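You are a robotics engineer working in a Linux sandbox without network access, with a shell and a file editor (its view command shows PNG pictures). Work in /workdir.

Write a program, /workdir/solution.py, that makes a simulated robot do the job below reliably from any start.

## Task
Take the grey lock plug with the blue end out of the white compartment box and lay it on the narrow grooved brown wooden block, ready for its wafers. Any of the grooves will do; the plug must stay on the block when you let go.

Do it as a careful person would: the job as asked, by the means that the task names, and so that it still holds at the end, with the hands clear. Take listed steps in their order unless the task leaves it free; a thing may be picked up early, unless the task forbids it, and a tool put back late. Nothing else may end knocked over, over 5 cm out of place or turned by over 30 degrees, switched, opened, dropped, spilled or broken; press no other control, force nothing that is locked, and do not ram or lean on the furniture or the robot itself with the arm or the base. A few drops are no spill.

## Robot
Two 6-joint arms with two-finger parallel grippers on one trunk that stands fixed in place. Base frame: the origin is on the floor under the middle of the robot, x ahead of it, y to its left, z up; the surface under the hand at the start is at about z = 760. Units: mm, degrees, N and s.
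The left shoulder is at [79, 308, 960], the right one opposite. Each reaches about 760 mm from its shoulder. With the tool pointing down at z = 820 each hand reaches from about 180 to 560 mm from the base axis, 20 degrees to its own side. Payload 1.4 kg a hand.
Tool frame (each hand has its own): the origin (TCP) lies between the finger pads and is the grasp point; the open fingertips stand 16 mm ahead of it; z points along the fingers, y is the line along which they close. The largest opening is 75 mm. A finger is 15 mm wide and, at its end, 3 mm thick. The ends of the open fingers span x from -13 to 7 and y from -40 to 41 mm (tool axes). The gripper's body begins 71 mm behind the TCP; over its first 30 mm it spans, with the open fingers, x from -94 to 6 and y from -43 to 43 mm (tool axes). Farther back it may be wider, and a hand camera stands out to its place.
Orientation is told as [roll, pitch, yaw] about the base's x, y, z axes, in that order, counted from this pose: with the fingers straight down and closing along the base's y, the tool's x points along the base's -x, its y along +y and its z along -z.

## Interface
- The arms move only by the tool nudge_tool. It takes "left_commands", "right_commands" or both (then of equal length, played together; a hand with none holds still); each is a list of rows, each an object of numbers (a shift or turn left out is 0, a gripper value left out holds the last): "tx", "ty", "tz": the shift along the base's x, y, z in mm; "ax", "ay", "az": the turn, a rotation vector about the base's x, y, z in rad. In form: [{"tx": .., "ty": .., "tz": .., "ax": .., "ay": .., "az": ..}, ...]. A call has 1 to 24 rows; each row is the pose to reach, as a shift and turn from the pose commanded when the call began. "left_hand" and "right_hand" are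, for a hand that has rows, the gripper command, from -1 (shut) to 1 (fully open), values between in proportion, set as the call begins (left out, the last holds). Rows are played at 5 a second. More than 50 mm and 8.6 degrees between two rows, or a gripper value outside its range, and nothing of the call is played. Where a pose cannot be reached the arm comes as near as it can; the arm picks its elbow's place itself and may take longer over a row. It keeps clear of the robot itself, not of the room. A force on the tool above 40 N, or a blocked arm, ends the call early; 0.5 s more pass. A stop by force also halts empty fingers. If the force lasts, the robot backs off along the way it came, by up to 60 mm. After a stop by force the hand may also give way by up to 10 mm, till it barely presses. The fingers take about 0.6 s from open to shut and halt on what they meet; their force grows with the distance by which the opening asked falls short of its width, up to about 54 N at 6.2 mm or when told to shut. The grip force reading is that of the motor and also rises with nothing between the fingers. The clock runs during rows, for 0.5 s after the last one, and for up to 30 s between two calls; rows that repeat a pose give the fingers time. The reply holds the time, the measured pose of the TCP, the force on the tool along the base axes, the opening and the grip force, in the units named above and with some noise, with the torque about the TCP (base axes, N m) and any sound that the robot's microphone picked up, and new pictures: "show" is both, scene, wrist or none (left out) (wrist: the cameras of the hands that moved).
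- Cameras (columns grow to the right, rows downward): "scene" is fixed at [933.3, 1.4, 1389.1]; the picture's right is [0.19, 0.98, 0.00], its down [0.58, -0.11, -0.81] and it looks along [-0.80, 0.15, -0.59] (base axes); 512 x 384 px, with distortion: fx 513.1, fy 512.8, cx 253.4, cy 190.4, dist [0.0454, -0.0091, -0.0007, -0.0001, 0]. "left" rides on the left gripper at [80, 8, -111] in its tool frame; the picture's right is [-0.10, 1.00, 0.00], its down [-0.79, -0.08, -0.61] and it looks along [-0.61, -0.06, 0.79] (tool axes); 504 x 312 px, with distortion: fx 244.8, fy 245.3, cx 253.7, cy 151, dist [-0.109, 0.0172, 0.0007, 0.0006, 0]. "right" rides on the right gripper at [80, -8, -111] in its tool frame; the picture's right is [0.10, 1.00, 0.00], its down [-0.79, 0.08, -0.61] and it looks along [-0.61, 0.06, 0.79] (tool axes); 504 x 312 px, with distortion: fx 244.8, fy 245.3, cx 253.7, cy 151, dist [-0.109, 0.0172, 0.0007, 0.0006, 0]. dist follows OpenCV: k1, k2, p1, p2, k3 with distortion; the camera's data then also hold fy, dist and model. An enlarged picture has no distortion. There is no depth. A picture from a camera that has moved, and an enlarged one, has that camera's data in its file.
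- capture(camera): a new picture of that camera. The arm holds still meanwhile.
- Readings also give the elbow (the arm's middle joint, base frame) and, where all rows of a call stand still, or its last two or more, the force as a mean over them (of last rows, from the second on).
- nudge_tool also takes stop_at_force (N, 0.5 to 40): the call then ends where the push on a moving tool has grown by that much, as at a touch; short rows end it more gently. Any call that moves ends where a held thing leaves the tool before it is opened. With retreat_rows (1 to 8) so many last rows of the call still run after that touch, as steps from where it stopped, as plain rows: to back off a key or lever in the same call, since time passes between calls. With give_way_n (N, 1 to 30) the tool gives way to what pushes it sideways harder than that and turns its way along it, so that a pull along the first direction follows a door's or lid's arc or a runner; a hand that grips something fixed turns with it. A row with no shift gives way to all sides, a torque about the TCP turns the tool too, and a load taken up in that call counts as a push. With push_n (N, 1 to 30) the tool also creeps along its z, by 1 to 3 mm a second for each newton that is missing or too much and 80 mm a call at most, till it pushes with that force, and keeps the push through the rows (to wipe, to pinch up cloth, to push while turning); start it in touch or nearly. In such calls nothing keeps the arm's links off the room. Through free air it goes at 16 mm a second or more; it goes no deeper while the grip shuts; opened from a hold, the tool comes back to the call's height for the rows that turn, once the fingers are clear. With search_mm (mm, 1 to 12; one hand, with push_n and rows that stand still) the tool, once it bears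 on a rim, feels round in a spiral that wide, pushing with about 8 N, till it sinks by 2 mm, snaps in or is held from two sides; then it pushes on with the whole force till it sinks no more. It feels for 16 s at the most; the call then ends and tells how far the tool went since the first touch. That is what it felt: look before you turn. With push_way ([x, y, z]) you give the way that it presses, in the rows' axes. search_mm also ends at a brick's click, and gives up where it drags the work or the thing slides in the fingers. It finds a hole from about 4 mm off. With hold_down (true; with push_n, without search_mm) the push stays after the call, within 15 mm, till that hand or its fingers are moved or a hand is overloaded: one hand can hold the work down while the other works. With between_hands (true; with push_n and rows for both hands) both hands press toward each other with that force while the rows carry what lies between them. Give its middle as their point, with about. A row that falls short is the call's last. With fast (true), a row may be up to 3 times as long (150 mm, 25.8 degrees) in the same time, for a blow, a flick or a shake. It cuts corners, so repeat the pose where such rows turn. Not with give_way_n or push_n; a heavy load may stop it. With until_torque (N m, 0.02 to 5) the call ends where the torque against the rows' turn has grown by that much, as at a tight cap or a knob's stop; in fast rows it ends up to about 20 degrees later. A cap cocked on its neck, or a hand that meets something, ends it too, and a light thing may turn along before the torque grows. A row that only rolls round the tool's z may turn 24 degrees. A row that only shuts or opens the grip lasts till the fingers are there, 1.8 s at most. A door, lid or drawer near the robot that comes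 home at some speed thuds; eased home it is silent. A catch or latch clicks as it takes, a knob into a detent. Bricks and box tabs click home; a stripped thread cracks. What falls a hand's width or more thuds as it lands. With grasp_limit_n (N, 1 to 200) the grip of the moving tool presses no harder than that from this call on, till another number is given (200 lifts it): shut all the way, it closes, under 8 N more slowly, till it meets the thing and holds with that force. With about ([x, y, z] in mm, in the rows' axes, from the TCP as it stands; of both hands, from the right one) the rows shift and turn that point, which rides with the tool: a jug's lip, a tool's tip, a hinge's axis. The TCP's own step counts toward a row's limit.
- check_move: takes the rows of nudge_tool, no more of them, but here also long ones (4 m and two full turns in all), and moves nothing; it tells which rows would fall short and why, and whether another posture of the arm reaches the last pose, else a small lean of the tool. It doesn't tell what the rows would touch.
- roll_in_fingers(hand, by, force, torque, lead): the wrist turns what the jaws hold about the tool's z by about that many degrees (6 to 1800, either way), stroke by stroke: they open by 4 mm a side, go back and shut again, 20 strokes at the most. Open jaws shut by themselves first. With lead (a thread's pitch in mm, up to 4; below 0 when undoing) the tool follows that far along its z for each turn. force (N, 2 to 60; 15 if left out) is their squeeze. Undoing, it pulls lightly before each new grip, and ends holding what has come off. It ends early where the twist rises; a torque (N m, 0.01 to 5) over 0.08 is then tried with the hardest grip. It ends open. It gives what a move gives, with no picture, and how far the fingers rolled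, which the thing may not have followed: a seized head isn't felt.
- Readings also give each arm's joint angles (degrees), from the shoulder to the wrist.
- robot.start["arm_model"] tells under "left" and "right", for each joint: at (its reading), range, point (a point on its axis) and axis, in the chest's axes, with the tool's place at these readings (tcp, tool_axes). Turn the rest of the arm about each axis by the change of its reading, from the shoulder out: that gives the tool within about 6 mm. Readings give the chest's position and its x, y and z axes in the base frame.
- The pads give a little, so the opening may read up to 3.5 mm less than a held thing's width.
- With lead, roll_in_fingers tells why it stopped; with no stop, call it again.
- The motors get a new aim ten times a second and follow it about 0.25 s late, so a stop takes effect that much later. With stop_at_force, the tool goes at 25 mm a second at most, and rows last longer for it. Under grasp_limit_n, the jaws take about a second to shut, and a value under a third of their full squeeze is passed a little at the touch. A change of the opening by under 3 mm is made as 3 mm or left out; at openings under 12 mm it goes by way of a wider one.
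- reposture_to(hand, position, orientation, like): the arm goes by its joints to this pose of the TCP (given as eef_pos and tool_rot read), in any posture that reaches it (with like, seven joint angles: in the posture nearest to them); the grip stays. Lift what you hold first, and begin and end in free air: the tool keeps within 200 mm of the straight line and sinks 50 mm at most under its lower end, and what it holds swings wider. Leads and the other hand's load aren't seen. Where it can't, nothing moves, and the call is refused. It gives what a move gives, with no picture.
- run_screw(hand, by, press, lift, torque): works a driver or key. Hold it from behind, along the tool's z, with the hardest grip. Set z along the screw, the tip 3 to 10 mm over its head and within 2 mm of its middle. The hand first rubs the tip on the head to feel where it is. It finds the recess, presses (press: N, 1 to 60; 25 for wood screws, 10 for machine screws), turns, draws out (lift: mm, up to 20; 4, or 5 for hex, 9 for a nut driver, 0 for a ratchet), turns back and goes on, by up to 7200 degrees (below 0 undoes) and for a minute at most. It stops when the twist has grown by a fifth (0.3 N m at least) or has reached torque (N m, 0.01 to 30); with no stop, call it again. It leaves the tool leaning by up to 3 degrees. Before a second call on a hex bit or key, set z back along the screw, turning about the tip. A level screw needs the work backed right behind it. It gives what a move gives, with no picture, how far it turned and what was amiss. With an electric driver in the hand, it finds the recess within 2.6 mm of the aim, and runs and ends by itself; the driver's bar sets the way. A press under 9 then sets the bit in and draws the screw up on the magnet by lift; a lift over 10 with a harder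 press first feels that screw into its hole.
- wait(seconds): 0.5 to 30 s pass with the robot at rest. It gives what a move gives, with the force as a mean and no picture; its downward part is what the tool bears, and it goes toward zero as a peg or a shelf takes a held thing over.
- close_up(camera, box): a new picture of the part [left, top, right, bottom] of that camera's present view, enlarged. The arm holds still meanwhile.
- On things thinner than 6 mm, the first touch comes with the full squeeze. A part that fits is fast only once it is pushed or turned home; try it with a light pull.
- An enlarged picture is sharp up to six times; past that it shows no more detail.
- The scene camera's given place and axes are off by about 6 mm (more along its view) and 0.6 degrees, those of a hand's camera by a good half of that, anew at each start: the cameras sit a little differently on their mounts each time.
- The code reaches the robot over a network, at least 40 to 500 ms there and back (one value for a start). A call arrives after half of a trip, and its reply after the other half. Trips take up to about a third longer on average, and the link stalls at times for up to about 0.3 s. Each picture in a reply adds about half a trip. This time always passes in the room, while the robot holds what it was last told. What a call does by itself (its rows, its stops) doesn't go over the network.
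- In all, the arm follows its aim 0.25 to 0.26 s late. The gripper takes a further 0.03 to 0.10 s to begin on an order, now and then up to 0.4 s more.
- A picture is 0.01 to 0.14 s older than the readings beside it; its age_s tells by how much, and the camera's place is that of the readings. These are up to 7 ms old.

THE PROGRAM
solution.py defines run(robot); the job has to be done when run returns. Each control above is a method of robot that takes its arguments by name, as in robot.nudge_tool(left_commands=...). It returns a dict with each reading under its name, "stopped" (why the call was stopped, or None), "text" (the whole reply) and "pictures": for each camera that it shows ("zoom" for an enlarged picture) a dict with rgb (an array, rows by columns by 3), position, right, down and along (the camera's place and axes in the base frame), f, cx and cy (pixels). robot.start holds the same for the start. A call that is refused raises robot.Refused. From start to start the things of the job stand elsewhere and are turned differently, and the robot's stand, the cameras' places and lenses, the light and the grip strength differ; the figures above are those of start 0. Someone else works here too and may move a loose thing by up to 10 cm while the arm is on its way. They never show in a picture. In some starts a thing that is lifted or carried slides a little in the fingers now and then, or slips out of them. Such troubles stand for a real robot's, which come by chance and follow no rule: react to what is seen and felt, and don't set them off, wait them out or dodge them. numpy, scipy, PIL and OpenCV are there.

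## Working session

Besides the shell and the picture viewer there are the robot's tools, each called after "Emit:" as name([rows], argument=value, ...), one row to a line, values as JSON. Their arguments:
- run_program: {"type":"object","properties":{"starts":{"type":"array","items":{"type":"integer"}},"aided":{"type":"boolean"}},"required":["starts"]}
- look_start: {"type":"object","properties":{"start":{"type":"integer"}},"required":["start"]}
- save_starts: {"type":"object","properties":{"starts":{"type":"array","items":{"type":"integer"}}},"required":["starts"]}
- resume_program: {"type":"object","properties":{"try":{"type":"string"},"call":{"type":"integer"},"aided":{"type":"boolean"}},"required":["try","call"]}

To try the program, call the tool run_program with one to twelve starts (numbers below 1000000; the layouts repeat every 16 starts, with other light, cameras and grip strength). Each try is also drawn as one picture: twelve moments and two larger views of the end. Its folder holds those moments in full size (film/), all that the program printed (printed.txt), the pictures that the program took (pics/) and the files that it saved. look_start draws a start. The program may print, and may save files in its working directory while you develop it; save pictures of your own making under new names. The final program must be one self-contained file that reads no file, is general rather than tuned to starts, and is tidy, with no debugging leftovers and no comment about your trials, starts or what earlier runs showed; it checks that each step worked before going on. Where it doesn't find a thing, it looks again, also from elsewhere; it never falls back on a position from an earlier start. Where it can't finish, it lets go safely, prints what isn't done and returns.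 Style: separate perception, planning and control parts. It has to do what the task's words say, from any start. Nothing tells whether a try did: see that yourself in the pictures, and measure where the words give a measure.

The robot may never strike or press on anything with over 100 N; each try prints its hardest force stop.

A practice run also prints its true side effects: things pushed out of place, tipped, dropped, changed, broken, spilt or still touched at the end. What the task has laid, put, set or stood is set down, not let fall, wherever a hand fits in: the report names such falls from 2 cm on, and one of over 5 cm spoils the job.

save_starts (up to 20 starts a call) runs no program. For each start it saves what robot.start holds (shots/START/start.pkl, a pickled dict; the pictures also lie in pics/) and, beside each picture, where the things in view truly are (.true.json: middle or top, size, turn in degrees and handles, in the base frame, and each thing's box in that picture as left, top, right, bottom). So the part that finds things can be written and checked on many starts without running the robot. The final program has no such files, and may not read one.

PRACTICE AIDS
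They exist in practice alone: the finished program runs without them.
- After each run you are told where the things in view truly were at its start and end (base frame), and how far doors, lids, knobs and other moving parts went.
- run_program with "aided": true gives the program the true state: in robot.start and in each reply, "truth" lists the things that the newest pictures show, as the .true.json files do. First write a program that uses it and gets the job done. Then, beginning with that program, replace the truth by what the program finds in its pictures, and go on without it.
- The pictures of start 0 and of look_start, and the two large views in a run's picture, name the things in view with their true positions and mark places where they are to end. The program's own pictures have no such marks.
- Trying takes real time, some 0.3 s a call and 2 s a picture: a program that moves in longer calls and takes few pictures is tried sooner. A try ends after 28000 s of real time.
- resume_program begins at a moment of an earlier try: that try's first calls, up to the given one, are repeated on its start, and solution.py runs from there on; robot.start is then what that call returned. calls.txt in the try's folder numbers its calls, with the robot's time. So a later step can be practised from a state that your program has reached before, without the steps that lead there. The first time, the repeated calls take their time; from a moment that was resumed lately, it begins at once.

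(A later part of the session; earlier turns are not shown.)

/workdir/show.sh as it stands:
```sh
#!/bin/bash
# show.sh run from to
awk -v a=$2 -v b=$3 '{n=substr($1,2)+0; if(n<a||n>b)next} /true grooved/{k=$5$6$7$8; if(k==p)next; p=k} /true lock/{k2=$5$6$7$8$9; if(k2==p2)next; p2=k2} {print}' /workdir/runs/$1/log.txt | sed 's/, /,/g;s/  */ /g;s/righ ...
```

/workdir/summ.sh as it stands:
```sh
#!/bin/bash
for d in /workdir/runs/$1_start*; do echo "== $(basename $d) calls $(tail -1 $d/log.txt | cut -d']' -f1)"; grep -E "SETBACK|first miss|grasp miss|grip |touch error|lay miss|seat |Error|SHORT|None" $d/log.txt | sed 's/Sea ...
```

Emit:
run_program(starts=[24,30,28,31,17,29], aided=true)

```text
start 24: the program ran to its end; ended at 529 s after 463 calls; force stops 0; side effects: plug rest was pushed out of place; key pair twin was changed; picture: runs/016_start24/film.png
truly, at the start (base frame, mm): lock plug middle [450.0, 48.0, 770.0], turned -135.0 degrees; grooved block middle [412.0, -97.0, 769.0], turned -154.0 degrees; key pair middle [313.0, -147.0, 779.0], turned 83.0 degrees; second key middle [323.0, -152.0, 769.0], turned to 51.1 degrees (shut -150.0, open 150.0); key ring middle [302.0, -155.0, 769.0], turned to -28.9 degrees (shut -150.0, open 150.0); key ring middle [301.0, -179.0, 774.0], turned to -40.8 degrees (shut -150.0, open 150.0); key pair middle [267.0, -156.0, 769.0], turned -168.0 degrees; key pair middle [349.0, -192.0, 785.0], turned 157.0 degrees; key middle [333.0, -157.0, 763.0], turned -38.0 degrees; second key middle [285.0, -196.0, 771.0], turned to 9.0 degrees (shut -150.0, open 150.0); key middle [273.0, -165.0, 763.0], turned 166.0 degrees; key pair middle [361.0, -126.0, 764.0], turned 131.0 degrees; key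 ring middle [384.0, -203.0, 781.0], turned to 17.8 degrees (shut -150.0, open 150.0); second key middle [352.0, -248.0, 794.0], turned to 47.5 degrees (shut -150.0, open 150.0); key middle [318.0, -216.0, 767.0], turned -108.0 degrees; second key middle [362.0, -229.0, 784.0], turned to 19.4 degrees (shut -150.0, open 150.0)
truly, at the end (base frame, mm): lock plug middle [322.0, -125.0, 778.0], turned -115.0 degrees; grooved block middle [322.0, -126.0, 769.0], turned -115.0 degrees; key pair middle [328.0, -157.0, 764.0], turned 156.0 degrees; second key middle [300.0, -175.0, 770.0], turned to 92.5 degrees (shut -150.0, open 150.0); key pair middle [292.0, -171.0, 778.0], turned 78.0 degrees; key pair middle [349.0, -193.0, 784.0], turned 158.0 degrees; key ring middle [284.0, -169.0, 769.0], turned to -72.4 degrees (shut -150.0, open 150.0); key middle [326.0, -179.0, 763.0], turned -40.0 degrees; key pair middle [255.0, -161.0, 769.0], turned -172.0 degrees; key ring middle [361.0, -171.0, 764.0], turned to 0.3 degrees (shut -150.0, open 150.0); key middle [270.0, -169.0, 763.0], turned 163.0 degrees; key ring middle [384.0, -203.0, 780.0], turned to 17.3 degrees (shut -150.0, open 150.0); key middle [318.0, -215.0, 767.0], turned -108.0 degrees; key ring middle [276.0, -200.0, 772.0], turned to -52.0 degrees (shut -150.0, open 150.0); second key middle [361.0, -223.0, 784.0], turned to 6.9 degrees (shut -150.0, open 150.0); key middle [269.0, -63.0, 763.0], turned 65.0 degrees
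truly, parts that move: second key turns from -150 (shut) to 150 (open) degrees: 51.1 at the start, 51.1 to 51.1 on the way, 51.1 at the end; key ring turns from -150 (shut) to 150 (open) degrees: -28.9 at the start, -28.9 to -28.9 on the way, -28.9 at the end; key ring turns from -150 (shut) to 150 (open) degrees: -40.8 at the start, -40.8 to -40.7 on the way, -40.7 at the end; second key turns from -150 (shut) to 150 (open) degrees: 9 at the start, 9 to 9 on the way, 9 at the end; key ring turns from -150 (shut) to 150 (open) degrees: 17.8 at the start, 17.4 to 18 on the way, 18 at the end; second key turns from -150 (shut) to 150 (open) degrees: 47.5 at the start, 47.5 to 47.5 on the way, 47.5 at the end; second key turns from -150 (shut) to 150 (open) degrees: 19.4 at the start, 19.4 to 19.4 on the way, 19.4 at the end; key ring turns from -150 (shut) to 150 (open) degrees: -39.6 at the start, -39.6 to -39.6 on the way, -39.6 at the end

start 30: the program ran to its end; ended at 324 s after 288 calls; force stops 0; side effects: none; picture: runs/016_start30/film.png
truly, at the start (base frame, mm): lock plug middle [450.0, -23.0, 770.0], turned -135.0 degrees; grooved block middle [202.0, -106.0, 771.0], turned -32.0 degrees; high-window wafer middle [358.0, 25.0, 761.0], turned 22.0 degrees; high-window wafer middle [356.0, 16.0, 761.0], turned -142.0 degrees; high-window wafer middle [347.0, 7.0, 761.0], turned -141.0 degrees; high-window wafer middle [381.0, 25.0, 762.0], turned 0.0 degrees; high-window wafer middle [356.0, 4.0, 763.0], turned -85.0 degrees; high-window wafer middle [366.0, 11.0, 761.0], turned 180.0 degrees; high-window wafer middle [366.0, 4.0, 763.0], turned 20.0 degrees; high-window wafer middle [352.0, -2.0, 763.0], turned -29.0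 degrees; high-window wafer middle [380.0, 2.0, 764.0], turned 103.0 degrees; high-window wafer middle [371.0, -7.0, 765.0], turned 43.0 degrees; high-window wafer middle [361.0, -18.0, 763.0], turned 36.0 degrees; high-window wafer middle [382.0, -15.0, 762.0], turned 60.0 degrees; key pair middle [313.0, -218.0, 779.0], turned 83.0 degrees; key pair middle [266.0, -227.0, 769.0], turned -168.0 degrees
truly, at the end (base frame, mm): lock plug middle [197.0, -101.0, 781.0], turned -35.0 degrees; grooved block middle [181.0, -126.0, 771.0], turned -35.0 degrees; key middle [269.0, -133.0, 763.0], turned 65.0 degrees; key middle [206.0, -176.0, 763.0], turned 15.0 degrees; key pair middle [266.0, -227.0, 769.0], turned -168.0 degrees; key ring middle [302.0, -226.0, 769.0], turned to -28.9 degrees (shut -150.0, open 150.0); key middle [170.0, -240.0, 763.0], turned 50.0 degrees; key pair middle [313.0, -218.0, 779.0], turned 83.0 degrees; key middle [273.0, -236.0, 763.0], turned 166.0 degrees; high-window wafer middle [352.0, -2.0, 763.0], turned -29.0 degrees; high-window wafer middle [361.0, -18.0, 763.0], turned 36.0 degrees; second key middle [323.0, -223.0, 769.0], turned to 51.1 degrees (shut -150.0, open 150.0); high-window wafer middle [347.0, 7.0, 761.0], turned -141.0 degrees; key middle [333.0, -228.0, 763.0], turned -38.0 degrees; key ring middle [301.0, -250.0, 774.0], turned to -40.8 degrees (shut -150.0, open 150.0); high-window wafer middle [356.0, 4.0, 763.0], turned -85.0 degrees
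truly, parts that move: key ring turns from -150 (shut) to 150 (open) degrees: -28.9 at the start, -28.9 to -28.9 on the way, -28.9 at the end; key ring turns from -150 (shut) to 150 (open) degrees: -40.8 at the start, -40.8 to -40.8 on the way, -40.8 at the end; second key turns from -150 (shut) to 150 (open) degrees: 51.1 at the start, 51.1 to 51.1 on the way, 51.1 at the end; second key turns from -150 (shut) to 150 (open) degrees: 9 at the start, 9 to 9 on the way, 9 at the end; second key turns from -150 (shut) to 150 (open) degrees: 0.5 at the start, 0.5 to 0.5 on the way, 0.5 at the end; key ring turns from -150 (shut) to 150 (open) degrees: -28.9 at the start, -28.9 to -28.9 on the way, -28.9 at the end; second key turns from -150 (shut) to 150 (open) degrees: 51.1 at the start, 51.1 to 51.1 on the way, 51.1 at the end

start 28: the program ran to its end; ended at 476 s after 956 calls; force stops 0; side effects: none; picture: runs/016_start28/film.png
truly, at the start (base frame, mm): lock plug middle [415.0, 12.0, 770.0], turned -135.0 degrees; grooved block middle [217.0, -59.0, 769.0], turned -47.0 degrees; key ring middle [348.0, -239.0, 781.0], turned to 17.8 degrees (shut -150.0, open 150.0); key pair middle [314.0, -228.0, 785.0], turned 156.0 degrees; second key middle [372.0, -241.0, 779.0], turned to 1.8 degrees (shut -150.0, open 150.0); second key middle [317.0, -283.0, 794.0], turned to 47.5 degrees (shut -150.0, open 150.0); second key middle [327.0, -265.0, 784.0], turned to 19.4 degrees (shut -150.0, open 150.0); key ring middle [341.0, -282.0, 788.0], turned to -6.8 degrees (shut -150.0, open 150.0); second key middle [357.0, -222.0, 769.0], turned to 24.1 degrees (shut -150.0, open 150.0); second key middle [390.0, -254.0, 775.0], turned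 to 39.9 degrees (shut -150.0, open 150.0); key pair middle [349.0, -257.0, 777.0], turned 67.0 degrees; key pair middle [362.0, -311.0, 794.0], turned -53.0 degrees; key pair middle [329.0, -286.0, 789.0], turned 24.0 degrees; key ring middle [383.0, -275.0, 776.0], turned to -6.4 degrees (shut -150.0, open 150.0); second key middle [349.0, -214.0, 763.0], turned to 32.5 degrees (shut -150.0, open 150.0); key ring middle [342.0, -192.0, 764.0], turned to -39.6 degrees (shut -150.0, open 150.0)
truly, at the end (base frame, mm): lock plug middle [417.0, 15.0, 770.0], turned -134.0 degrees; grooved block middle [217.0, -59.0, 769.0], turned -47.0 degrees; high-window wafer middle [352.0, 27.0, 763.0], turned -136.0 degrees; high-window wafer middle [345.0, 37.0, 764.0], turned 103.0 degrees; high-window wafer middle [346.0, 20.0, 762.0], turned 60.0 degrees; high-window wafer middle [350.0, 53.0, 763.0], turned 16.0 degrees; high-window wafer middle [345.0, 46.0, 763.0], turned 0.0 degrees; high-window wafer middle [336.0, 29.0, 765.0], turned 43.0 degrees; compartment box middle [511.0, 46.0, 784.0], turned -134.0 degrees; high-window wafer middle [346.0, 60.0, 762.0], turned 0.0 degrees; high-window wafer middle [331.0, 39.0, 763.0], turned 20.0 degrees; high-window wafer middle [331.0, 47.0, 761.0], turned 180.0 degrees; high-window wafer middle [325.0, 17.0, 763.0], turned 36.0 degrees; high-window wafer middle [320.0, 39.0, 763.0], turned -85.0 degrees; high-window wafer middle [317.0, 33.0, 763.0], turned -29.0 degrees; high-window wafer middle [320.0, 52.0, 761.0], turned -142.0 degrees
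truly, parts that move: key ring turns from -150 (shut) to 150 (open) degrees: 17.8 at the start, 17.8 to 17.8 on the way, 17.8 at the end; second key turns from -150 (shut) to 150 (open) degrees: 1.8 at the start, 1.8 to 1.8 on the way, 1.8 at the end; second key turns from -150 (shut) to 150 (open) degrees: 47.5 at the start, 47.5 to 47.5 on the way, 47.5 at the end; second key turns from -150 (shut) to 150 (open) degrees: 19.4 at the start, 19.4 to 19.4 on the way, 19.4 at the end; key ring turns from -150 (shut) to 150 (open) degrees: -6.8 at the start, -6.8 to -6.8 on the way, -6.8 at the end; second key turns from -150 (shut) to 150 (open) degrees: 24.1 at the start, 24.1 to 24.1 on the way, 24.1 at the end; second key turns from -150 (shut) to 150 (open) degrees: 39.9 at the start, 39.9 to 39.9 on the way, 39.9 at the end; key ring turns from -150 (shut) to 150 (open) degrees: -6.4 at the start, -6.4 to -6.4 on the way, -6.4 at the end
The plug has not been laid on the block: the block is out of reach.

start 31: the program ran to its end; ended at 47 s after 48 calls; force stops 0; side effects: none; picture: runs/016_start31/film.png
truly, at the start (base frame, mm): lock plug middle [450.0, -23.0, 770.0], turned -135.0 degrees; grooved block middle [402.0, -159.0, 769.0], turned -125.0 degrees; key pair middle [313.0, -218.0, 779.0], turned 83.0 degrees; key pair middle [266.0, -227.0, 769.0], turned -168.0 degrees; key middle [269.0, -133.0, 763.0], turned 65.0 degrees; key ring middle [302.0, -226.0, 769.0], turned to -28.9 degrees (shut -150.0, open 150.0); second key middle [323.0, -223.0, 769.0], turned to 51.1 degrees (shut -150.0, open 150.0); key ring middle [301.0, -250.0, 774.0], turned to -40.8 degrees (shut -150.0, open 150.0); key middle [333.0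, -228.0, 763.0], turned -38.0 degrees; key middle [273.0, -236.0, 763.0], turned 166.0 degrees; second key middle [285.0, -267.0, 771.0], turned to 9.0 degrees (shut -150.0, open 150.0); key pair middle [349.0, -263.0, 785.0], turned 156.0 degrees; key middle [206.0, -176.0, 763.0], turned 15.0 degrees; key pair middle [361.0, -197.0, 764.0], turned 131.0 degrees; key middle [318.0, -286.0, 767.0], turned -108.0 degrees; second key middle [300.0, -289.0, 771.0], turned to 0.5 degrees (shut -150.0, open 150.0)
truly, at the end (base frame, mm): lock plug middle [400.0, -159.0, 778.0], turned -126.0 degrees; grooved block middle [401.0, -158.0, 769.0], turned -125.0 degrees; key pair middle [361.0, -197.0, 764.0], turned 131.0 degrees; key ring middle [378.0, -227.0, 764.0], turned to -39.6 degrees (shut -150.0, open 150.0); second key middle [393.0, -257.0, 769.0], turned to 24.1 degrees (shut -150.0, open 150.0); second key middle [384.0, -249.0, 763.0], turned to 32.5 degrees (shut -150.0, open 150.0); second key middle [323.0, -223.0, 769.0], turned to 51.1 degrees (shut -150.0, open 150.0); key pair middle [349.0, -263.0, 785.0], turned 156.0 degrees; key ring middle [384.0, -274.0, 781.0], turned to 17.8 degrees (shut -150.0, open 150.0); key pair middle [313.0, -218.0, 779.0], turned 83.0 degrees; second key middle [407.0, -276.0, 779.0], turned to 1.8 degrees (shut -150.0, open 150.0); key middle [333.0, -228.0, 763.0], turned -38.0 degrees; key ring middle [403.0, -278.0, 769.0], turned to -35.6 degrees (shut -150.0, open 150.0); key ring middle [302.0, -226.0, 769.0], turned to -28.9 degrees (shut -150.0, open 150.0); second key middle [425.0, -289.0, 775.0], turned to 39.9 degrees (shut -150.0, open 150.0); key ring middle [301.0, -250.0, 774.0], turned to -40.8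 degrees (shut -150.0, open 150.0)
truly, parts that move: key ring turns from -150 (shut) to 150 (open) degrees: -28.9 at the start, -28.9 to -28.9 on the way, -28.9 at the end; second key turns from -150 (shut) to 150 (open) degrees: 51.1 at the start, 51.1 to 51.1 on the way, 51.1 at the end; key ring turns from -150 (shut) to 150 (open) degrees: -40.8 at the start, -40.8 to -40.8 on the way, -40.8 at the end; second key turns from -150 (shut) to 150 (open) degrees: 9 at the start, 9 to 9 on the way, 9 at the end; second key turns from -150 (shut) to 150 (open) degrees: 0.5 at the start, 0.5 to 0.5 on the way, 0.5 at the end; key ring turns from -150 (shut) to 150 (open) degrees: -39.6 at the start, -39.6 to -39.6 on the way, -39.6 at the end; second key turns from -150 (shut) to 150 (open) degrees: 32.5 at the start, 32.5 to 32.5 on the way, 32.5 at the end; second key turns from -150 (shut) to 150 (open) degrees: 24.1 at the start, 24.1 to 24.1 on the way, 24.1 at the end

start 17: the program ran to its end; ended at 52 s after 53 calls; force stops 0; side effects: none; picture: runs/016_start17/film.png
truly, at the start (base frame, mm): lock plug middle [450.0, 48.0, 770.0], turned -135.0 degrees; grooved block middle [380.0, -40.0, 769.0], turned 110.0 degrees; key pair middle [313.0, -147.0, 779.0], turned 83.0 degrees; second key middle [323.0, -152.0, 769.0], turned to 51.1 degrees (shut -150.0, open 150.0); key ring middle [302.0, -155.0, 769.0], turned to -28.9 degrees (shut -150.0, open 150.0); key pair middle [267.0, -156.0, 769.0], turned -168.0 degrees; key ring middle [301.0, -179.0, 774.0], turned to -40.8 degrees (shut -150.0, open 150.0); key middle [333.0, -157.0, 763.0], turned -38.0 degrees; key pair middle [349.0, -192.0, 785.0], turned 157.0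 degrees; high-window wafer middle [347.0, 78.0, 761.0], turned -141.0 degrees; high-window wafer middle [358.0, 96.0, 761.0], turned 22.0 degrees; high-window wafer middle [356.0, 75.0, 763.0], turned -85.0 degrees; high-window wafer middle [356.0, 87.0, 761.0], turned -142.0 degrees; high-window wafer middle [352.0, 69.0, 763.0], turned -29.0 degrees; key pair middle [361.0, -126.0, 764.0], turned 131.0 degrees; key middle [269.0, -63.0, 763.0], turned 65.0 degrees
truly, at the end (base frame, mm): lock plug middle [378.0, -38.0, 778.0], turned -71.0 degrees; grooved block middle [379.0, -40.0, 769.0], turned 109.0 degrees; high-window wafer middle [361.0, 53.0, 763.0], turned 36.0 degrees; high-window wafer middle [382.0, 56.0, 762.0], turned 60.0 degrees; key pair middle [361.0, -126.0, 764.0], turned 131.0 degrees; high-window wafer middle [363.0, 56.0, 762.0], turned 71.0 degrees; high-window wafer middle [371.0, 58.0, 762.0], turned 83.0 degrees; high-window wafer middle [371.0, 64.0, 765.0], turned 43.0 degrees; high-window wafer middle [387.0, 63.0, 763.0], turned -136.0 degrees; high-window wafer middle [363.0, 62.0, 761.0], turned -4.0 degrees; high-window wafer middle [382.0, 66.0, 763.0], turned -161.0 degrees; high-window wafer middle [376.0, 65.0, 762.0], turned -107.0 degrees; high-window wafer middle [364.0, 69.0, 763.0], turned -9.0 degrees; high-window wafer middle [380.0, 72.0, 764.0], turned 103.0 degrees; high-window wafer middle [352.0, 69.0, 763.0], turned -29.0 degrees; high-window wafer middle [358.0, 69.0, 762.0], turned 4.0 degrees
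truly, parts that move: second key turns from -150 (shut) to 150 (open) degrees: 51.1 at the start, 51.1 to 51.1 on the way, 51.1 at the end; key ring turns from -150 (shut) to 150 (open) degrees: -28.9 at the start, -28.9 to -28.9 on the way, -28.9 at the end; key ring turns from -150 (shut) to 150 (open) degrees: -40.8 at the start, -40.8 to -40.8 on the way, -40.8 at the end; second key turns from -150 (shut) to 150 (open) degrees: 51.1 at the start, 51.1 to 51.1 on the way, 51.1 at the end; second key turns from -150 (shut) to 150 (open) degrees: 9 at the start, 9 to 9 on the way, 9 at the end; key ring turns from -150 (shut) to 150 (open) degrees: -39.6 at the start, -39.6 to -39.6 on the way, -39.6 at the end; key ring turns from -150 (shut) to 150 (open) degrees: 17.8 at the start, 17.8 to 17.8 on the way, 17.8 at the end; key ring turns from -150 (shut) to 150 (open) degrees: -39.6 at the start, -39.6 to -39.6 on the way, -39.6 at the end

start 29: the program ran to its end; ended at 62 s after 62 calls; force stops 0; side effects: none; picture: runs/016_start29/film.png
truly, at the start (base frame, mm): lock plug middle [450.0, 48.0, 770.0], turned -135.0 degrees; grooved block middle [305.0, 23.0, 770.0], turned -177.0 degrees; key pair middle [313.0, -147.0, 779.0], turned 83.0 degrees; second key middle [323.0, -152.0, 769.0], turned to 51.1 degrees (shut -150.0, open 150.0); key ring middle [302.0, -155.0, 769.0], turned to -28.9 degrees (shut -150.0, open 150.0); key ring middle [301.0, -179.0, 774.0], turned to -40.8 degrees (shut -150.0, open 150.0); key pair middle [267.0, -156.0, 769.0], turned -168.0 degrees; key pair middle [349.0, -192.0, 785.0], turned 157.0 degrees; high-window wafer middle [358.0, 96.0, 761.0], turned 22.0 degrees; key middle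 [333.0, -157.0, 763.0], turned -38.0 degrees; high-window wafer middle [381.0, 96.0, 762.0], turned 0.0 degrees; high-window wafer middle [356.0, 87.0, 761.0], turned -142.0 degrees; key pair middle [361.0, -126.0, 764.0], turned 131.0 degrees; high-window wafer middle [385.0, 89.0, 763.0], turned 16.0 degrees; key middle [273.0, -165.0, 763.0], turned 166.0 degrees; key middle [269.0, -63.0, 763.0], turned 65.0 degrees
truly, at the end (base frame, mm): lock plug middle [303.0, 21.0, 779.0], turned 1.0 degrees; grooved block middle [305.0, 21.0, 770.0], turned -178.0 degrees; high-window wafer middle [361.0, 53.0, 763.0], turned 36.0 degrees; high-window wafer middle [352.0, 69.0, 763.0], turned -29.0 degrees; high-window wafer middle [363.0, 56.0, 762.0], turned 71.0 degrees; high-window wafer middle [358.0, 69.0, 762.0], turned 4.0 degrees; high-window wafer middle [363.0, 62.0, 761.0], turned -4.0 degrees; high-window wafer middle [356.0, 75.0, 763.0], turned -85.0 degrees; high-window wafer middle [347.0, 78.0, 761.0], turned -141.0 degrees; high-window wafer middle [364.0, 69.0, 763.0], turned -9.0 degrees; high-window wafer middle [371.0, 58.0, 762.0], turned 83.0 degrees; high-window wafer middle [371.0, 64.0, 765.0], turned 43.0 degrees; high-window wafer middle [366.0, 74.0, 763.0], turned 20.0 degrees; high-window wafer middle [382.0, 56.0, 762.0], turned 60.0 degrees; high-window wafer middle [376.0, 65.0, 762.0], turned -107.0 degrees; high-window wafer middle [356.0, 87.0, 761.0], turned -142.0 degrees
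truly, parts that move: second key turns from -150 (shut) to 150 (open) degrees: 51.1 at the start, 51.1 to 51.1 on the way, 51.1 at the end; key ring turns from -150 (shut) to 150 (open) degrees: -28.9 at the start, -28.9 to -28.9 on the way, -28.9 at the end; key ring turns from -150 (shut) to 150 (open) degrees: -40.8 at the start, -40.8 to -40.8 on the way, -40.8 at the end; second key turns from -150 (shut) to 150 (open) degrees: 51.1 at the start, 51.1 to 51.1 on the way, 51.1 at the end; second key turns from -150 (shut) to 150 (open) degrees: 9 at the start, 9 to 9 on the way, 9 at the end; key ring turns from -150 (shut) to 150 (open) degrees: 17.8 at the start, 17.8 to 17.8 on the way, 17.8 at the end; key ring turns from -150 (shut) to 150 (open) degrees: -39.6 at the start, -39.6 to -39.6 on the way, -39.6 at the end
```

```bash
cd /workdir && ./summ.sh 016 1500; ./show.sh 016_start24 0 110
```

```text
== 016_start17 calls [53
[8] grip Grip(side=-90, lean=12.0, 0)|[23] first miss [-0.2, 1.0, -1.8]|[25] touch error 1.29|[25] grasp miss [-0.0, 1.0, -0.4]|[30] seat 0.0, False, 0, 0)|[40] lay miss [-0.2, -0.2, -8.7]|[46] lay miss down [-0.7, -1.8, -0.5]|

== 016_start24 calls [463
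[8] grip Grip(side=-90, lean=12.0, 0)|[21] first miss [-0.0, 0.0, -1.8]|[23] touch error -0.15|[23] grasp miss [-0.2, -0.1, -0.3]|[29] seat 0.0, False, 0, 0)|[38] lay miss [0.2, -0.4, -9.1]|[44] lay miss down [-1.8, -0.6, 1.3]|[51] lay miss [-0.3, -0.2, -8.0]|[56] lay miss down [2.3, -0.9, -4.5]|[62] lay miss [-0.5, -0.1, -8.2]|[68] lay miss down [-1.3, -0.2, 0.6]|[74] SETBACK the plug doesn't lie in a groove|[81] grip Grip(side=-90, lean=12.0, 0)|[89] first miss [-0.2, 0.2, -4.5]|[92] touch error -1.96|[92] grasp miss [-0.1, -0.1, -0.5]|[97] seat 0.0, False, 0, 0)|[106] lay miss [-0.6, 0.3, -7.5]|[112] lay miss down [-1.9, -2.1, 1.8]|[122] lay miss [1.7, 1.7, -2.7]|[126] lay miss down [-1.5, -2.6, -1.7]|[136] lay miss [-0.5, -0.7, -12.9]|[140] lay miss down [2.0, -5.4, -13.8]|[147] lay miss [0.5, -0.4, -8.6]|[152] lay miss down [1.0, -2.1, -3.2]|[158] lay miss [0.2, -0.7, -7.6]|[163] lay miss down [2.0, -1.3, -4.3]|[165] SETBACK the plug doesn't get into the groove|[168] seat 0.0, False, 0, 0)|[175] lay miss [-0.2, 0.5, -7.4]|[180] lay miss down [2.6, -1.3, -4.8]|[186] lay miss [0.1, -0.1, -8.8]|[191] lay miss down [-12.2, -2.4, 9.7]|[201] lay miss [-0.4, 0.5, -0.6]|[205] lay miss down [-3.6, -2.5, 0.9]|[211] lay miss [0.5, 0.7, -7.1]|[216] lay miss down [1.7, 0.1, -3.8]|[226] lay miss [0.6, -0.3, -12.2]|[230] lay miss down [2.5, -5.6, -14.1]|[232] SETBACK the plug doesn't get into the groove|[235] seat 0.0, False, 0, 0)|[248] lay miss [0.5, 1.0, -9.3]|[253] lay miss down [-

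== 016_start28 calls [956
[8] grip Grip(side=-90, lean=12.0, 0)|[21] first miss [0.9, -0.8, -2.7]|[24] touch error -0.60|[24] grasp miss [1.1, -0.8, -0.9]|[29] seat 0.0, False, 0, 0)|[37] block None|[40] block None|[41] block None|[42] block None|[45] SETBACK lost sight of the block|[147] seat None|[147] SETBACK the block is out of reach|[247] seat None|[247] SETBACK the block is out of reach|[347] seat None|[347] SETBACK the block is out of reach|[447] seat None|[447] SETBACK the block is out of reach|[547] seat None|[547] SETBACK the block is out of reach|[647] seat None|[647] SETBACK the block is out of reach|[747] seat None|[747] SETBACK the block is out of reach|[847] seat None|[847] SETBACK the block is out of reach|[947] seat None|[947] SETBACK the block is out of reach|

== 016_start29 calls [62
[7] grip Grip(side=-90, lean=12.0, 0)|[20] first miss [-0.0, 1.3, -5.3]|[23] touch error 0.13|[23] grasp miss [0.2, 1.4, -0.6]|[28] seat 0.0, True, 0, 0)|[39] lay miss [0.1, -0.4, -8.2]|[44] lay miss down [-0.0, -0.5, -2.8]|[50] lay miss [-0.2, -0.1, -6.4]|[55] lay miss down [-1.4, -1.4, 0.7]|

== 016_start30 calls [288
[8] grip Grip(side=-90, lean=12.0, 0)|[22] first miss [-0.3, -4.5, -10.6]|[27] touch error -1.13|[27] grasp miss [-0.0, 0.3, -0.7]|[32] seat 0.0, False, 0, 0)|[38]   mv r n=4 d=[3.0, 1.2, -34.0]  -> [197.4, -97.5, 823.8] [7.1, -16.1, 56.9] F[-3.4, -1.1, 0.8] o=32.1 g=60.0  SHORT |[41]   mv r n=5 d=[-0.7, -2.1, -19.3]  -> [195.7, -99.9, 822.5] [7.3, -13.7, 57.2] F[-1.3, -0.2, 3.2] o=32.1 g=60.0  SHORT |[42]   mv r n=5 d=[1.0, 0.5, -18.4]  -> [198.4, -97.2, 822.3] [7.3, -14.3, 57.2] F[0.3, 0.8, 1.9] o=32.1 g=60.3  SHORT |[43]   mv r n=5 d=[-1.7, -2.2, -18.2]  -> [195.3, -101.1, 823.9] [7.3, -13.6, 57.1] F[2.1, 1.9, -1.3] o=32.1 g=60.4  SHORT |[44]   mv r n=5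 d=[1.4, 1.7, -19.8]  -> [197.7, -98.2, 824.2] [7.3, -14.4, 57.2] F[-0.2, 0.3, 1.5] o=32.1 g=60.2  SHORT |[45]   mv r n=5 d=[-1.0, -1.2, -20.1]  -> [195.7, -101.1, 824.1] [7.3, -13.6, 57.1] F[0.5, 1.3, -0.4] o=32.1 g=60.6  SHORT |[46]   mv r n=5 d=[1.0, 1.7, -20.0]  -> [197.8, -98.2, 822.8] [7.3, -14.2, 57.2] F[-0.8, -0.7, 2.1] o=32.1 g=60.0  SHORT |[46] lay miss [-1.6, 0.2, -26.7]|[47]   mv r n=3 d=[0.0, 0.0, -7.0]  -> [197.8, -98.3, 822.7] [7.3, -14.2, 57.2] F[-0.3, 0.1, 1.9] o=32.1 g=59.9  SHORT |[50] lay miss down [5.1, -0.5, -28.4]|[54]   mv r n=6 d=[1.3, 2.2, -43.0]  -> [201.1, -95.1, 814.4] [8.5, -16.7, 56.5] F[-1.0, 0.4, 1.3] o=32.1 g=60.0  SHORT |[55]   mv r n=6 d=[-3.5, -2.7, -12.0]  -> [193.5, -100.7, 821.1] [9.1, -15.0, 56.5] F[0.0, -1.4, -0.1] o=32.1 g=60.6  SHORT |[56]   mv r n=5 d=[4.1, 2.9, -18.7]  -> [201.2,

== 016_start31 calls [48
[7] grip Grip(side=-90, lean=12.0, 0)|[19] first miss [-0.7, -0.0, -2.6]|[21] touch error 1.81|[21] grasp miss [-0.3, -0.7, -0.5]|[26] seat 0.0, False, 0, 0)|[36] lay miss [0.5, 0.6, -7.0]|[41] lay miss down [-0.4, 2.0, -0.1]|

[1] true lock plug [450.0,48.0,770.0] -135.0 3
[1] true grooved block [412.0,-97.0,769.0] -154.0 0
[2] plug fit 0.74 1.00 [445.9,49.4,769.5] [-0.5,-1.4,46.1]
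[3] plug fit 0.74 1.00 [446.0,49.4,769.6] [-0.5,-1.3,46.1]
[5] block fit 0.76 1.00 [415.9,-94.8,785.7] [0.0,1.9,26.6]
[6] mv l n=8 d=[-32.2,238.9,11.0] -> [266.2,386.0,974.6] [0.6,-0.4,0.0] F[-2.6,-3.2,-2.4] o=75.0 g=0.2 
[7] fingers fit 0.85 0.91 [-0.8,2.7,-6.9] [0.0,-0.4,0.1]
[8] chk every row is in reach
[8] grip Grip(side=-90,lean=12.0,pitch=0)
[9] mv r n=11 d=[131.6,179.8,-117.5] -> [444.9,52.3,855.9] [1.7,-12.3,-44.3] F[-7.4,-7.1,-0.2] o=75.0 g=0.0 
[10] fingers fit 0.87 0.94 [-0.8,2.6,-7.0] [-0.0,-0.5,-0.0]
[11] mv r n=3 d=[0.0,0.0,0.0] {'': 0.09333333333333327} -> [443.8,51.0,851.1] [1.2,-12.3,-44.2] F[-2.9,-3.0,0.0] o=41.0 g=0.0 
[12] plug fit 0.70 1.00 [447.5,56.2,770.8] [-0.7,-4.5,50.9]
[13] mv r n=2 d=[-0.3,6.2,0.0] -> [443.0,56.4,843.6] [4.0,-12.8,-40.3] F[11.0,9.1,-0.4] o=41.0 g=0.0 
[14] plug fit 0.69 1.00 [448.5,56.8,771.9] [-0.7,-6.1,52.0]
[15] mv r n=2 d=[1.5,1.2,-13.2] -> [443.6,57.7,828.9] [5.9,-12.8,-39.3] F[3.1,4.1,0.0] o=41.0 g=0.1 
[16] plug fit 0.69 1.00 [448.6,56.6,772.2] [-0.9,-6.2,52.1]
[17] mv r n=3 d=[1.0,-0.5,-21.6] -> [445.8,57.7,813.3] [7.2,-12.9,-39.3] F[0.3,0.2,0.2] o=41.0 g=0.1 
[18] plug fit 0.67 1.00 [449.3,55.7,771.9] [0.2,-6.1,51.9]
[19] mv r n=6 d=[-0.3,-1.9,-6.6] -> [447.6,59.2,818.2] [7.6,-12.1,-39.5] F[-0.9,0.6,0.8] o=41.0 g=0.2 
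[20] mv r n=6 d=[-2.1,-2.3,-11.4] -> [445.6,57.0,806.4] [6.0,-11.6,-39.3] F[-0.1,0.6,1.0] o=41.0 g=0.1 
[21] mv r n=5 d=[-0.1,-0.1,-18.6] -> [445.5,56.9,786.6] [6.0,-11.6,-39.3] F[-3.0,-2.2,2.2] o=41.0 g=0.0 
[21] first miss [-0.0,0.0,-1.8]
[22] mv r n=3 d=[0.0,0.0,-7.0] -> [445.7,56.9,784.7] [6.1,-11.6,-39.2] F[1.5,2.6,4.4] o=41.0 g=0.0 
[23] mv r n=1 d=[0.0,0.0,5.1] -> [445.7,56.9,785.0] [6.1,-11.5,-39.2] F[1.0,0.7,1.7] o=41.0 g=0.1 
[23] touch error -0.15
[23] grasp miss [-0.2,-0.1,-0.3]
[24] mv r n=5 d=[0.0,0.0,0.0] {'': -1.0} -> [445.2,57.1,784.7] [6.1,-11.6,-39.2] F[3.3,2.9,3.0] o=32.2 g=59.0 
[24] held [-1.4,0.0,13.6] [-168.1,0.0,90.0]
[25] mv r n=5 d=[2.1,2.1,58.0] -> [443.2,55.5,825.2] [4.4,-11.3,-38.8] F[-2.5,-1.7,-2.4] o=32.2 g=59.0 
[26] mv r n=2 d=[0.0,0.0,17.5] -> [442.9,54.6,839.4] [4.2,-11.2,-38.7] F[2.2,2.2,-2.0] o=32.2 g=59.2 
[27] mv r n=1 d=[0.0,0.0,3.3] -> [442.6,54.0,842.3] [4.0,-11.2,-38.7] F[0.8,0.7,-1.9] o=32.2 g=59.0 
[28] true lock plug [448.0,46.0,827.0] -135.0 2
[28] held_plug_in fit 0.63 0.84 [447.4,52.7,827.1] [0.6,-3.9,52.0]
[28] held [-2.0,0.6,15.9] [-168.1,-0.0,90.0]
[29] chk every row is in reach
[29] seat Seat(groove=0.0,flipped=False,pitch=0,roll=0)
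[30] mv r n=10 d=[-27.8,-144.2,0.5] -> [417.6,-85.6,850.9] [-1.2,-11.8,-62.9] F[7.1,4.4,-1.3] o=32.2 g=59.4 
[31] true lock plug [421.0,-94.0,837.0] -160.0 4
[31] held_plug_in fit 0.66 0.84 [420.3,-89.1,835.5] [0.0,1.3,26.8]
[31] held [-2.0,0.6,15.9] [-168.1,-0.0,90.0]
[32] block fit 0.69 0.90 [411.4,-91.7,777.5] [-0.8,-1.3,31.1]
[33] mv r n=2 d=[-8.8,-2.2,0.0] -> [408.2,-90.3,851.9] [1.5,-12.7,-59.8] F[0.4,-0.7,-0.2] o=32.2 g=58.9 
[34] true lock plug [413.0,-100.0,838.0] -156.0 1
[34] block fit 0.73 0.95 [410.7,-90.0,777.7] [-1.1,-0.9,31.5]
[35] mv r n=4 d=[-0.5,4.8,-37.1] -> [409.6,-84.9,823.9] [2.3,-12.7,-59.1] F[-1.4,-1.1,1.1] o=32.2 g=59.2 
[36] true lock plug [415.0,-95.0,811.0] -156.0 0
[36] held_plug_in fit 0.67 0.84 [413.6,-88.0,808.7] [-0.9,-2.2,31.4]
[36] held [-1.8,0.6,15.7] [-168.1,0.0,90.0]
[37] block fit 0.68 0.70 [410.3,-89.5,777.2] [-1.5,-2.3,31.9]
[38] mv r n=5 d=[-2.3,-0.7,-23.8] -> [407.8,-84.4,800.9] [2.4,-12.7,-59.0] F[1.1,-0.1,2.5] o=32.2 g=58.5 
[38] lay miss [0.2,-0.4,-9.1]
[39] mv r n=3 d=[0.0,0.0,-7.0] -> [408.0,-84.5,793.4] [2.3,-12.7,-59.0] F[0.1,-0.8,1.6] o=32.2 g=58.8 
[40] mv r n=3 d=[0.0,0.0,-7.0] -> [408.1,-84.5,790.8] [2.4,-12.7,-59.0] F[0.6,-0.2,2.5] o=32.2 g=58.3 
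[41] mv r n=3 d=[0.0,0.0,-7.0] -> [408.1,-84.3,790.4] [2.4,-12.7,-59.0] F[-0.8,-1.0,7.0] o=32.2 g=58.7 
[42] mv r n=1 d=[0.0,0.0,10.5] -> [408.2,-84.3,791.0] [2.4,-12.7,-58.9] F[0.0,-1.2,3.5] o=32.2 g=58.6 
[43] true lock plug [414.0,-95.0,778.0] -155.0 0
[43] true grooved block [412.0,-96.0,769.0] -154.0 0
[43] held_plug_in fit 0.66 0.84 [411.8,-86.8,776.4] [-0.9,-2.3,31.5]
[43] held [-1.3,0.5,14.9] [-168.1,0.0,90.0]
[44] true lock plug [414.0,-94.0,778.0] -155.0 0
[44] block fit 0.65 0.82 [408.6,-86.6,777.9] [-1.1,0.5,31.2]
[44] lay miss down [-1.8,-0.6,1.3]
[45] mv r n=2 d=[2.5,1.7,22.0] -> [404.2,-87.4,798.5] [0.3,-12.7,-58.5] F[-3.9,-3.2,-1.5] o=32.2 g=58.8 
[46] mv r n=2 d=[0.0,0.0,14.1] -> [405.3,-85.8,813.4] [0.5,-12.7,-58.5] F[-0.8,0.1,-2.4] o=32.2 g=59.6 
[47] true lock plug [410.0,-96.0,800.0] -155.0 2
[47] true grooved block [412.0,-95.0,769.0] -154.0 0
[47] held_plug_in fit 0.72 0.84 [409.2,-89.0,799.0] [-0.9,-0.4,31.6]
[47] held [-1.6,0.5,15.1] [-168.1,-0.0,90.0]
[48] block fit 0.68 0.77 [409.8,-87.8,777.9] [-1.6,-0.7,31.3]
[49] mv r n=6 d=[1.6,2.0,-13.4] -> [413.9,-80.6,814.7] [2.6,-12.8,-58.9] F[-0.4,-1.0,1.2] o=32.2 g=59.5 
[50] mv r n=6 d=[-6.1,-2.6,-14.7] -> [405.8,-83.5,798.2] [0.5,-13.4,-58.7] F[-1.9,-1.5,2.6] o=32.2 g=58.5 
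[51] mv r n=7 d=[2.0,0.3,1.8] -> [408.1,-83.3,800.0] [0.6,-13.4,-58.9] F[0.5,0.6,3.4] o=32.2 g=58.6 
[51] lay miss [-0.3,-0.2,-8.0]
[52] mv r n=3 d=[0.0,0.0,-7.0] -> [407.6,-82.8,795.0] [0.4,-13.4,-58.8] F[-0.2,0.5,2.8] o=32.2 g=59.3 
[53] mv r n=3 d=[0.0,0.0,-7.0] -> [407.6,-82.5,794.5] [0.5,-13.4,-58.7] F[1.1,1.4,7.4] o=32.2 g=59.6 
[54] mv r n=1 d=[0.0,0.0,8.5] -> [408.5,-83.3,795.2] [0.5,-13.4,-58.8] F[4.4,3.1,1.6] o=32.2 g=59.1 
[55] true lock plug [413.0,-93.0,782.0] -156.0 2
[55] held_plug_in fit 0.66 0.84 [410.3,-84.5,782.0] [-1.6,-0.5,31.3]
[55] held [-0.0,0.2,13.5] [-168.1,0.0,90.0]
[56] block fit 0.69 0.74 [409.6,-87.6,777.7] [-1.2,-0.6,31.2]
[56] lay miss down [2.3,-0.9,-4.5]
[57] mv r n=2 d=[2.5,1.7,22.0] -> [402.9,-85.9,801.1] [-1.6,-13.4,-58.3] F[0.2,0.4,-2.7] o=32.2 g=59.0 
[58] mv r n=2 d=[0.0,0.0,16.0] -> [404.4,-85.2,817.9] [-1.3,-13.4,-58.3] F[0.5,0.7,-2.8] o=32.2 g=59.1 
[59] true lock plug [409.0,-95.0,804.0] -156.0 3
[59] true grooved block [409.0,-97.0,769.0] -153.0 0
[59] held_plug_in fit 0.68 0.84 [407.7,-88.9,802.6] [-1.6,1.3,31.3]
[59] held [-1.8,0.6,15.7] [-168.1,0.0,90.0]
[60] block fit 0.68 0.76 [406.5,-89.8,777.7] [-1.3,1.0,31.8]
[61] mv r n=5 d=[-0.2,-0.5,-17.2] -> [410.3,-81.4,814.7] [0.6,-13.4,-58.8] F[-1.5,-0.4,2.6] o=32.2 g=59.6 
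[62] mv r n=6 d=[-5.8,-3.4,-14.4] -> [404.9,-85.2,800.5] [-1.2,-13.4,-58.2] F[-0.5,0.2,2.3] o=32.2 g=59.1 
[62] lay miss [-0.5,-0.1,-8.2]
[63] mv r n=3 d=[0.0,0.0,-7.0] -> [404.9,-85.1,794.4] [-1.2,-13.4,-58.2] F[-0.3,-0.6,2.1] o=32.2 g=59.1 
[64] mv r n=3 d=[0.0,0.0,-7.0] -> [405.2,-84.6,791.0] [-1.0,-13.4,-58.2] F[0.0,0.7,3.6] o=32.2 g=58.9 
[65] mv r n=3 d=[0.0,0.0,-7.0] -> [405.5,-84.5,790.5] [-0.9,-13.4,-58.2] F[0.2,0.1,8.3] o=32.2 g=59.1 
[66] mv r n=1 d=[0.0,0.0,11.0] -> [405.5,-84.7,791.3] [-0.9,-13.4,-58.2] F[0.3,0.5,3.3] o=32.2 g=59.2 
[67] true lock plug [410.0,-94.0,778.0] -155.0 3
[67] true grooved block [409.0,-95.0,769.0] -153.0 0
[67] held_plug_in fit 0.61 0.84 [408.5,-87.3,776.7] [-1.6,0.9,31.5]
[67] held [-1.0,0.4,14.7] [-168.1,0.0,90.0]
[68] block fit 0.64 0.82 [406.2,-87.1,777.5] [-1.1,2.5,31.9]
[68] lay miss down [-1.3,-0.2,0.6]
[69] mv r n=3 d=[0.0,0.0,0.0] {'': 0.33333333333333326} -> [405.3,-84.7,791.2] [-0.9,-13.4,-57.9] F[1.3,1.0,1.8] o=50.2 g=0.0 
[70] mv r n=3 d=[2.5,1.7,35.0] -> [400.8,-87.7,812.7] [-2.8,-13.4,-57.6] F[-0.1,-0.1,-2.3] o=50.2 g=0.0 
[71] mv r n=2 d=[0.0,0.0,13.5] -> [401.7,-86.9,826.3] [-2.9,-13.4,-57.5] F[-0.3,0.4,-1.5] o=50.2 g=0.2 
[72] true lock plug [409.0,-95.0,778.0] -154.0 0
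[72] plug fit 0.70 1.00 [413.5,-95.0,766.2] [1.1,-1.0,32.1]
[73] plug fit 0.71 1.00 [413.5,-94.9,766.3] [1.0,-1.2,32.3]
[74] block fit 0.69 1.00 [405.6,-87.7,778.2] [-0.8,1.4,31.9]
[74] SETBACK the plug doesn't lie in a groove
[75] mv r n=2 d=[2.5,1.7,23.9] -> [404.6,-85.2,849.9] [-3.0,-13.4,-57.4] F[-0.1,-0.8,-2.5] o=50.2 g=0.1 
[77] plug fit 0.69 1.00 [413.2,-95.4,765.2] [1.1,-0.5,31.6]
[78] plug fit 0.70 1.00 [413.2,-95.3,765.4] [-0.1,-1.1,31.9]
[79] plug fit 0.70 1.00 [413.2,-95.3,765.5] [-0.1,-1.2,31.9]
[80] block fit 0.66 1.00 [406.4,-88.7,777.8] [-0.9,0.8,32.1]
[81] chk every row is in reach
[81] grip Grip(side=-90,lean=12.0,pitch=0)
[82] mv r n=1 d=[5.9,-7.7,0.3] -> [413.8,-90.0,855.2] [2.0,-12.2,-58.6] F[3.4,3.1,-1.1] o=50.2 g=0.0 
[83] mv r n=3 d=[0.0,0.0,0.0] {'': 0.09333333333333327} -> [412.4,-91.1,853.9] [1.9,-12.2,-58.7] F[3.4,1.8,-0.1] o=41.2 g=0.1 
[84] plug fit 0.67 1.00 [415.0,-96.4,764.3] [-0.1,-1.8,31.5]
[85] mv r n=4 d=[0.2,-2.9,-31.4] -> [414.9,-93.2,831.7] [3.0,-12.2,-59.0] F[-0.6,0.1,2.0] o=41.2 g=0.1 
[86] plug fit 0.69 1.00 [414.5,-96.3,764.7] [1.1,-1.8,32.1]
[87] mv r n=4 d=[-3.0,-1.2,-31.8] -> [412.0,-93.9,799.7] [1.9,-11.1,-58.0] F[-0.9,0.4,1.3] o=41.2 g=0.0 
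[88] plug fit 0.70 1.00 [413.9,-95.5,766.9] [-0.1,-2.6,33.1]
[89] mv r n=5 d=[-0.9,0.5,-16.7] -> [411.3,-92.9,784.4] [2.3,-11.4,-57.6] F[-0.2,0.0,1.5] o=41.2 g=0.0 
[89] first miss [-0.2,0.2,-4.5]
[90] mv r n=3 d=[0.0,0.0,-7.0] -> [411.6,-92.8,778.3] [2.3,-11.4,-57.6] F[2.0,0.2,3.6] o=41.2 g=0.1 
[91] mv r n=3 d=[0.0,0.0,-7.0] -> [411.6,-92.8,777.9] [2.2,-11.4,-57.6] F[0.4,0.3,7.0] o=41.2 g=0.0 
[92] mv r n=1 d=[0.0,0.0,7.5] -> [411.5,-92.7,778.4] [2.3,-11.4,-57.6] F[3.0,0.3,3.2] o=41.2 g=0.0 
[92] touch error -1.96
[92] grasp miss [-0.1,-0.1,-0.5]
[93] mv r n=5 d=[0.0,0.0,0.0] {'': -1.0} -> [409.2,-94.3,777.9] [1.7,-11.3,-57.4] F[2.2,1.5,4.4] o=31.6 g=58.9 
[93] held [-0.9,0.0,13.5] [-168.7,0.0,90.0]
[94] mv r n=5 d=[2.5,1.6,58.0] -> [407.7,-95.4,822.2] [0.6,-11.3,-57.2] F[-0.4,-0.3,-2.6] o=31.6 g=58.5 
[95] mv r n=2 d=[0.0,0.0,13.7] -> [408.2,-94.8,836.5] [0.8,-11.3,-57.2] F[1.6,-0.2,-1.5] o=31.6 g=59.0 
[96] true lock plug [408.0,-95.0,835.0] -155.0 1
[96] true grooved block [405.0,-97.0,769.0] -155.0 0
[96] held_plug_in fit 0.55 0.68 [407.8,-92.6,829.5] [-0.1,-0.7,32.9]
[96] held [2.9,0.2,6.3] [-168.7,0.0,90.0]
[97] chk every row is in reach
[97] seat Seat(groove=0.0,flipped=False,pitch=0,roll=0)
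[98] mv r n=1 d=[-0.2,4.8,-0.4] -> [411.9,-88.6,848.0] [0.9,-12.0,-57.6] F[-4.1,-3.1,0.7] o=31.6 g=59.2 
[99] true lock plug [412.0,-89.0,848.0] -156.0 1
[99] held_plug_in fit 0.68 0.61 [409.7,-83.5,844.6] [-0.8,-0.9,32.5]
[99] held [5.6,0.0,2.0] [-168.7,0.0,90.0]
[100] block fit 0.72 0.91 [403.1,-90.4,777.2] [-0.8,-1.1,30.5]
[101] mv r n=1 d=[-5.7,-6.5,0.0] -> [403.3,-95.6,838.0] [-0.4,-12.0,-59.5] F[3.5,2.0,-0.2] o=31.6 g=58.8 
[102] true lock plug [403.0,-94.0,837.0] -158.0 2
[102] block fit 0.73 0.88 [403.3,-90.5,777.3] [-1.0,-1.9,30.2]
[103] mv r n=4 d=[3.2,0.2,-35.1] -> [411.0,-92.5,815.1] [3.7,-12.3,-60.5] F[-0.4,0.4,1.7] o=31.6 g=59.0 
[104] true lock plug [410.0,-91.0,814.0] -158.0 2
[104] held_plug_in fit 0.66 0.61 [409.1,-87.6,810.5] [-1.1,-3.5,30.3]
[104] held [5.3,0.0,2.6] [-168.7,0.0,90.0]
[105] block fit 0.73 0.70 [403.6,-91.1,776.8] [-1.5,-0.9,30.3]
[106] mv r n=5 d=[-4.2,-2.8,-25.9] -> [407.0,-95.1,787.8] [1.1,-12.7,-60.1] F[0.1,0.8,2.8] o=31.6 g=58.7 
[106] lay miss [-0.6,0.3,-7.5]
[107] mv r n=3 d=[0.0,0.0,-7.0] -> [407.1,-95.4,780.7] [1.1,-12.7,-60.2] F[-0.9,0.2,2.0] o=31.6 g=59.5 
[108] mv r n=3 d=[0.0,0.0,-7.0] -> [407.6,-94.9,777.8] [1.1,-12.7,-60.1] F[0.7,1.7,4.8] o=31.6 g=58.9 
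[109] mv r n=3 d=[0.0,0.0,-7.0] -> [407.6,-94.3,777.3] [1.2,-12.7,-60.0] F[-1.7,-1.9,7.7] o=31.6 g=59.2 
[110] mv r n=1 d=[0.0,0.0,10.5] -> [407.7,-94.1,778.2] [1.3,-12.7,-60.0] F[0.9,0.6,3.4] o=31.6 g=58.9 
```

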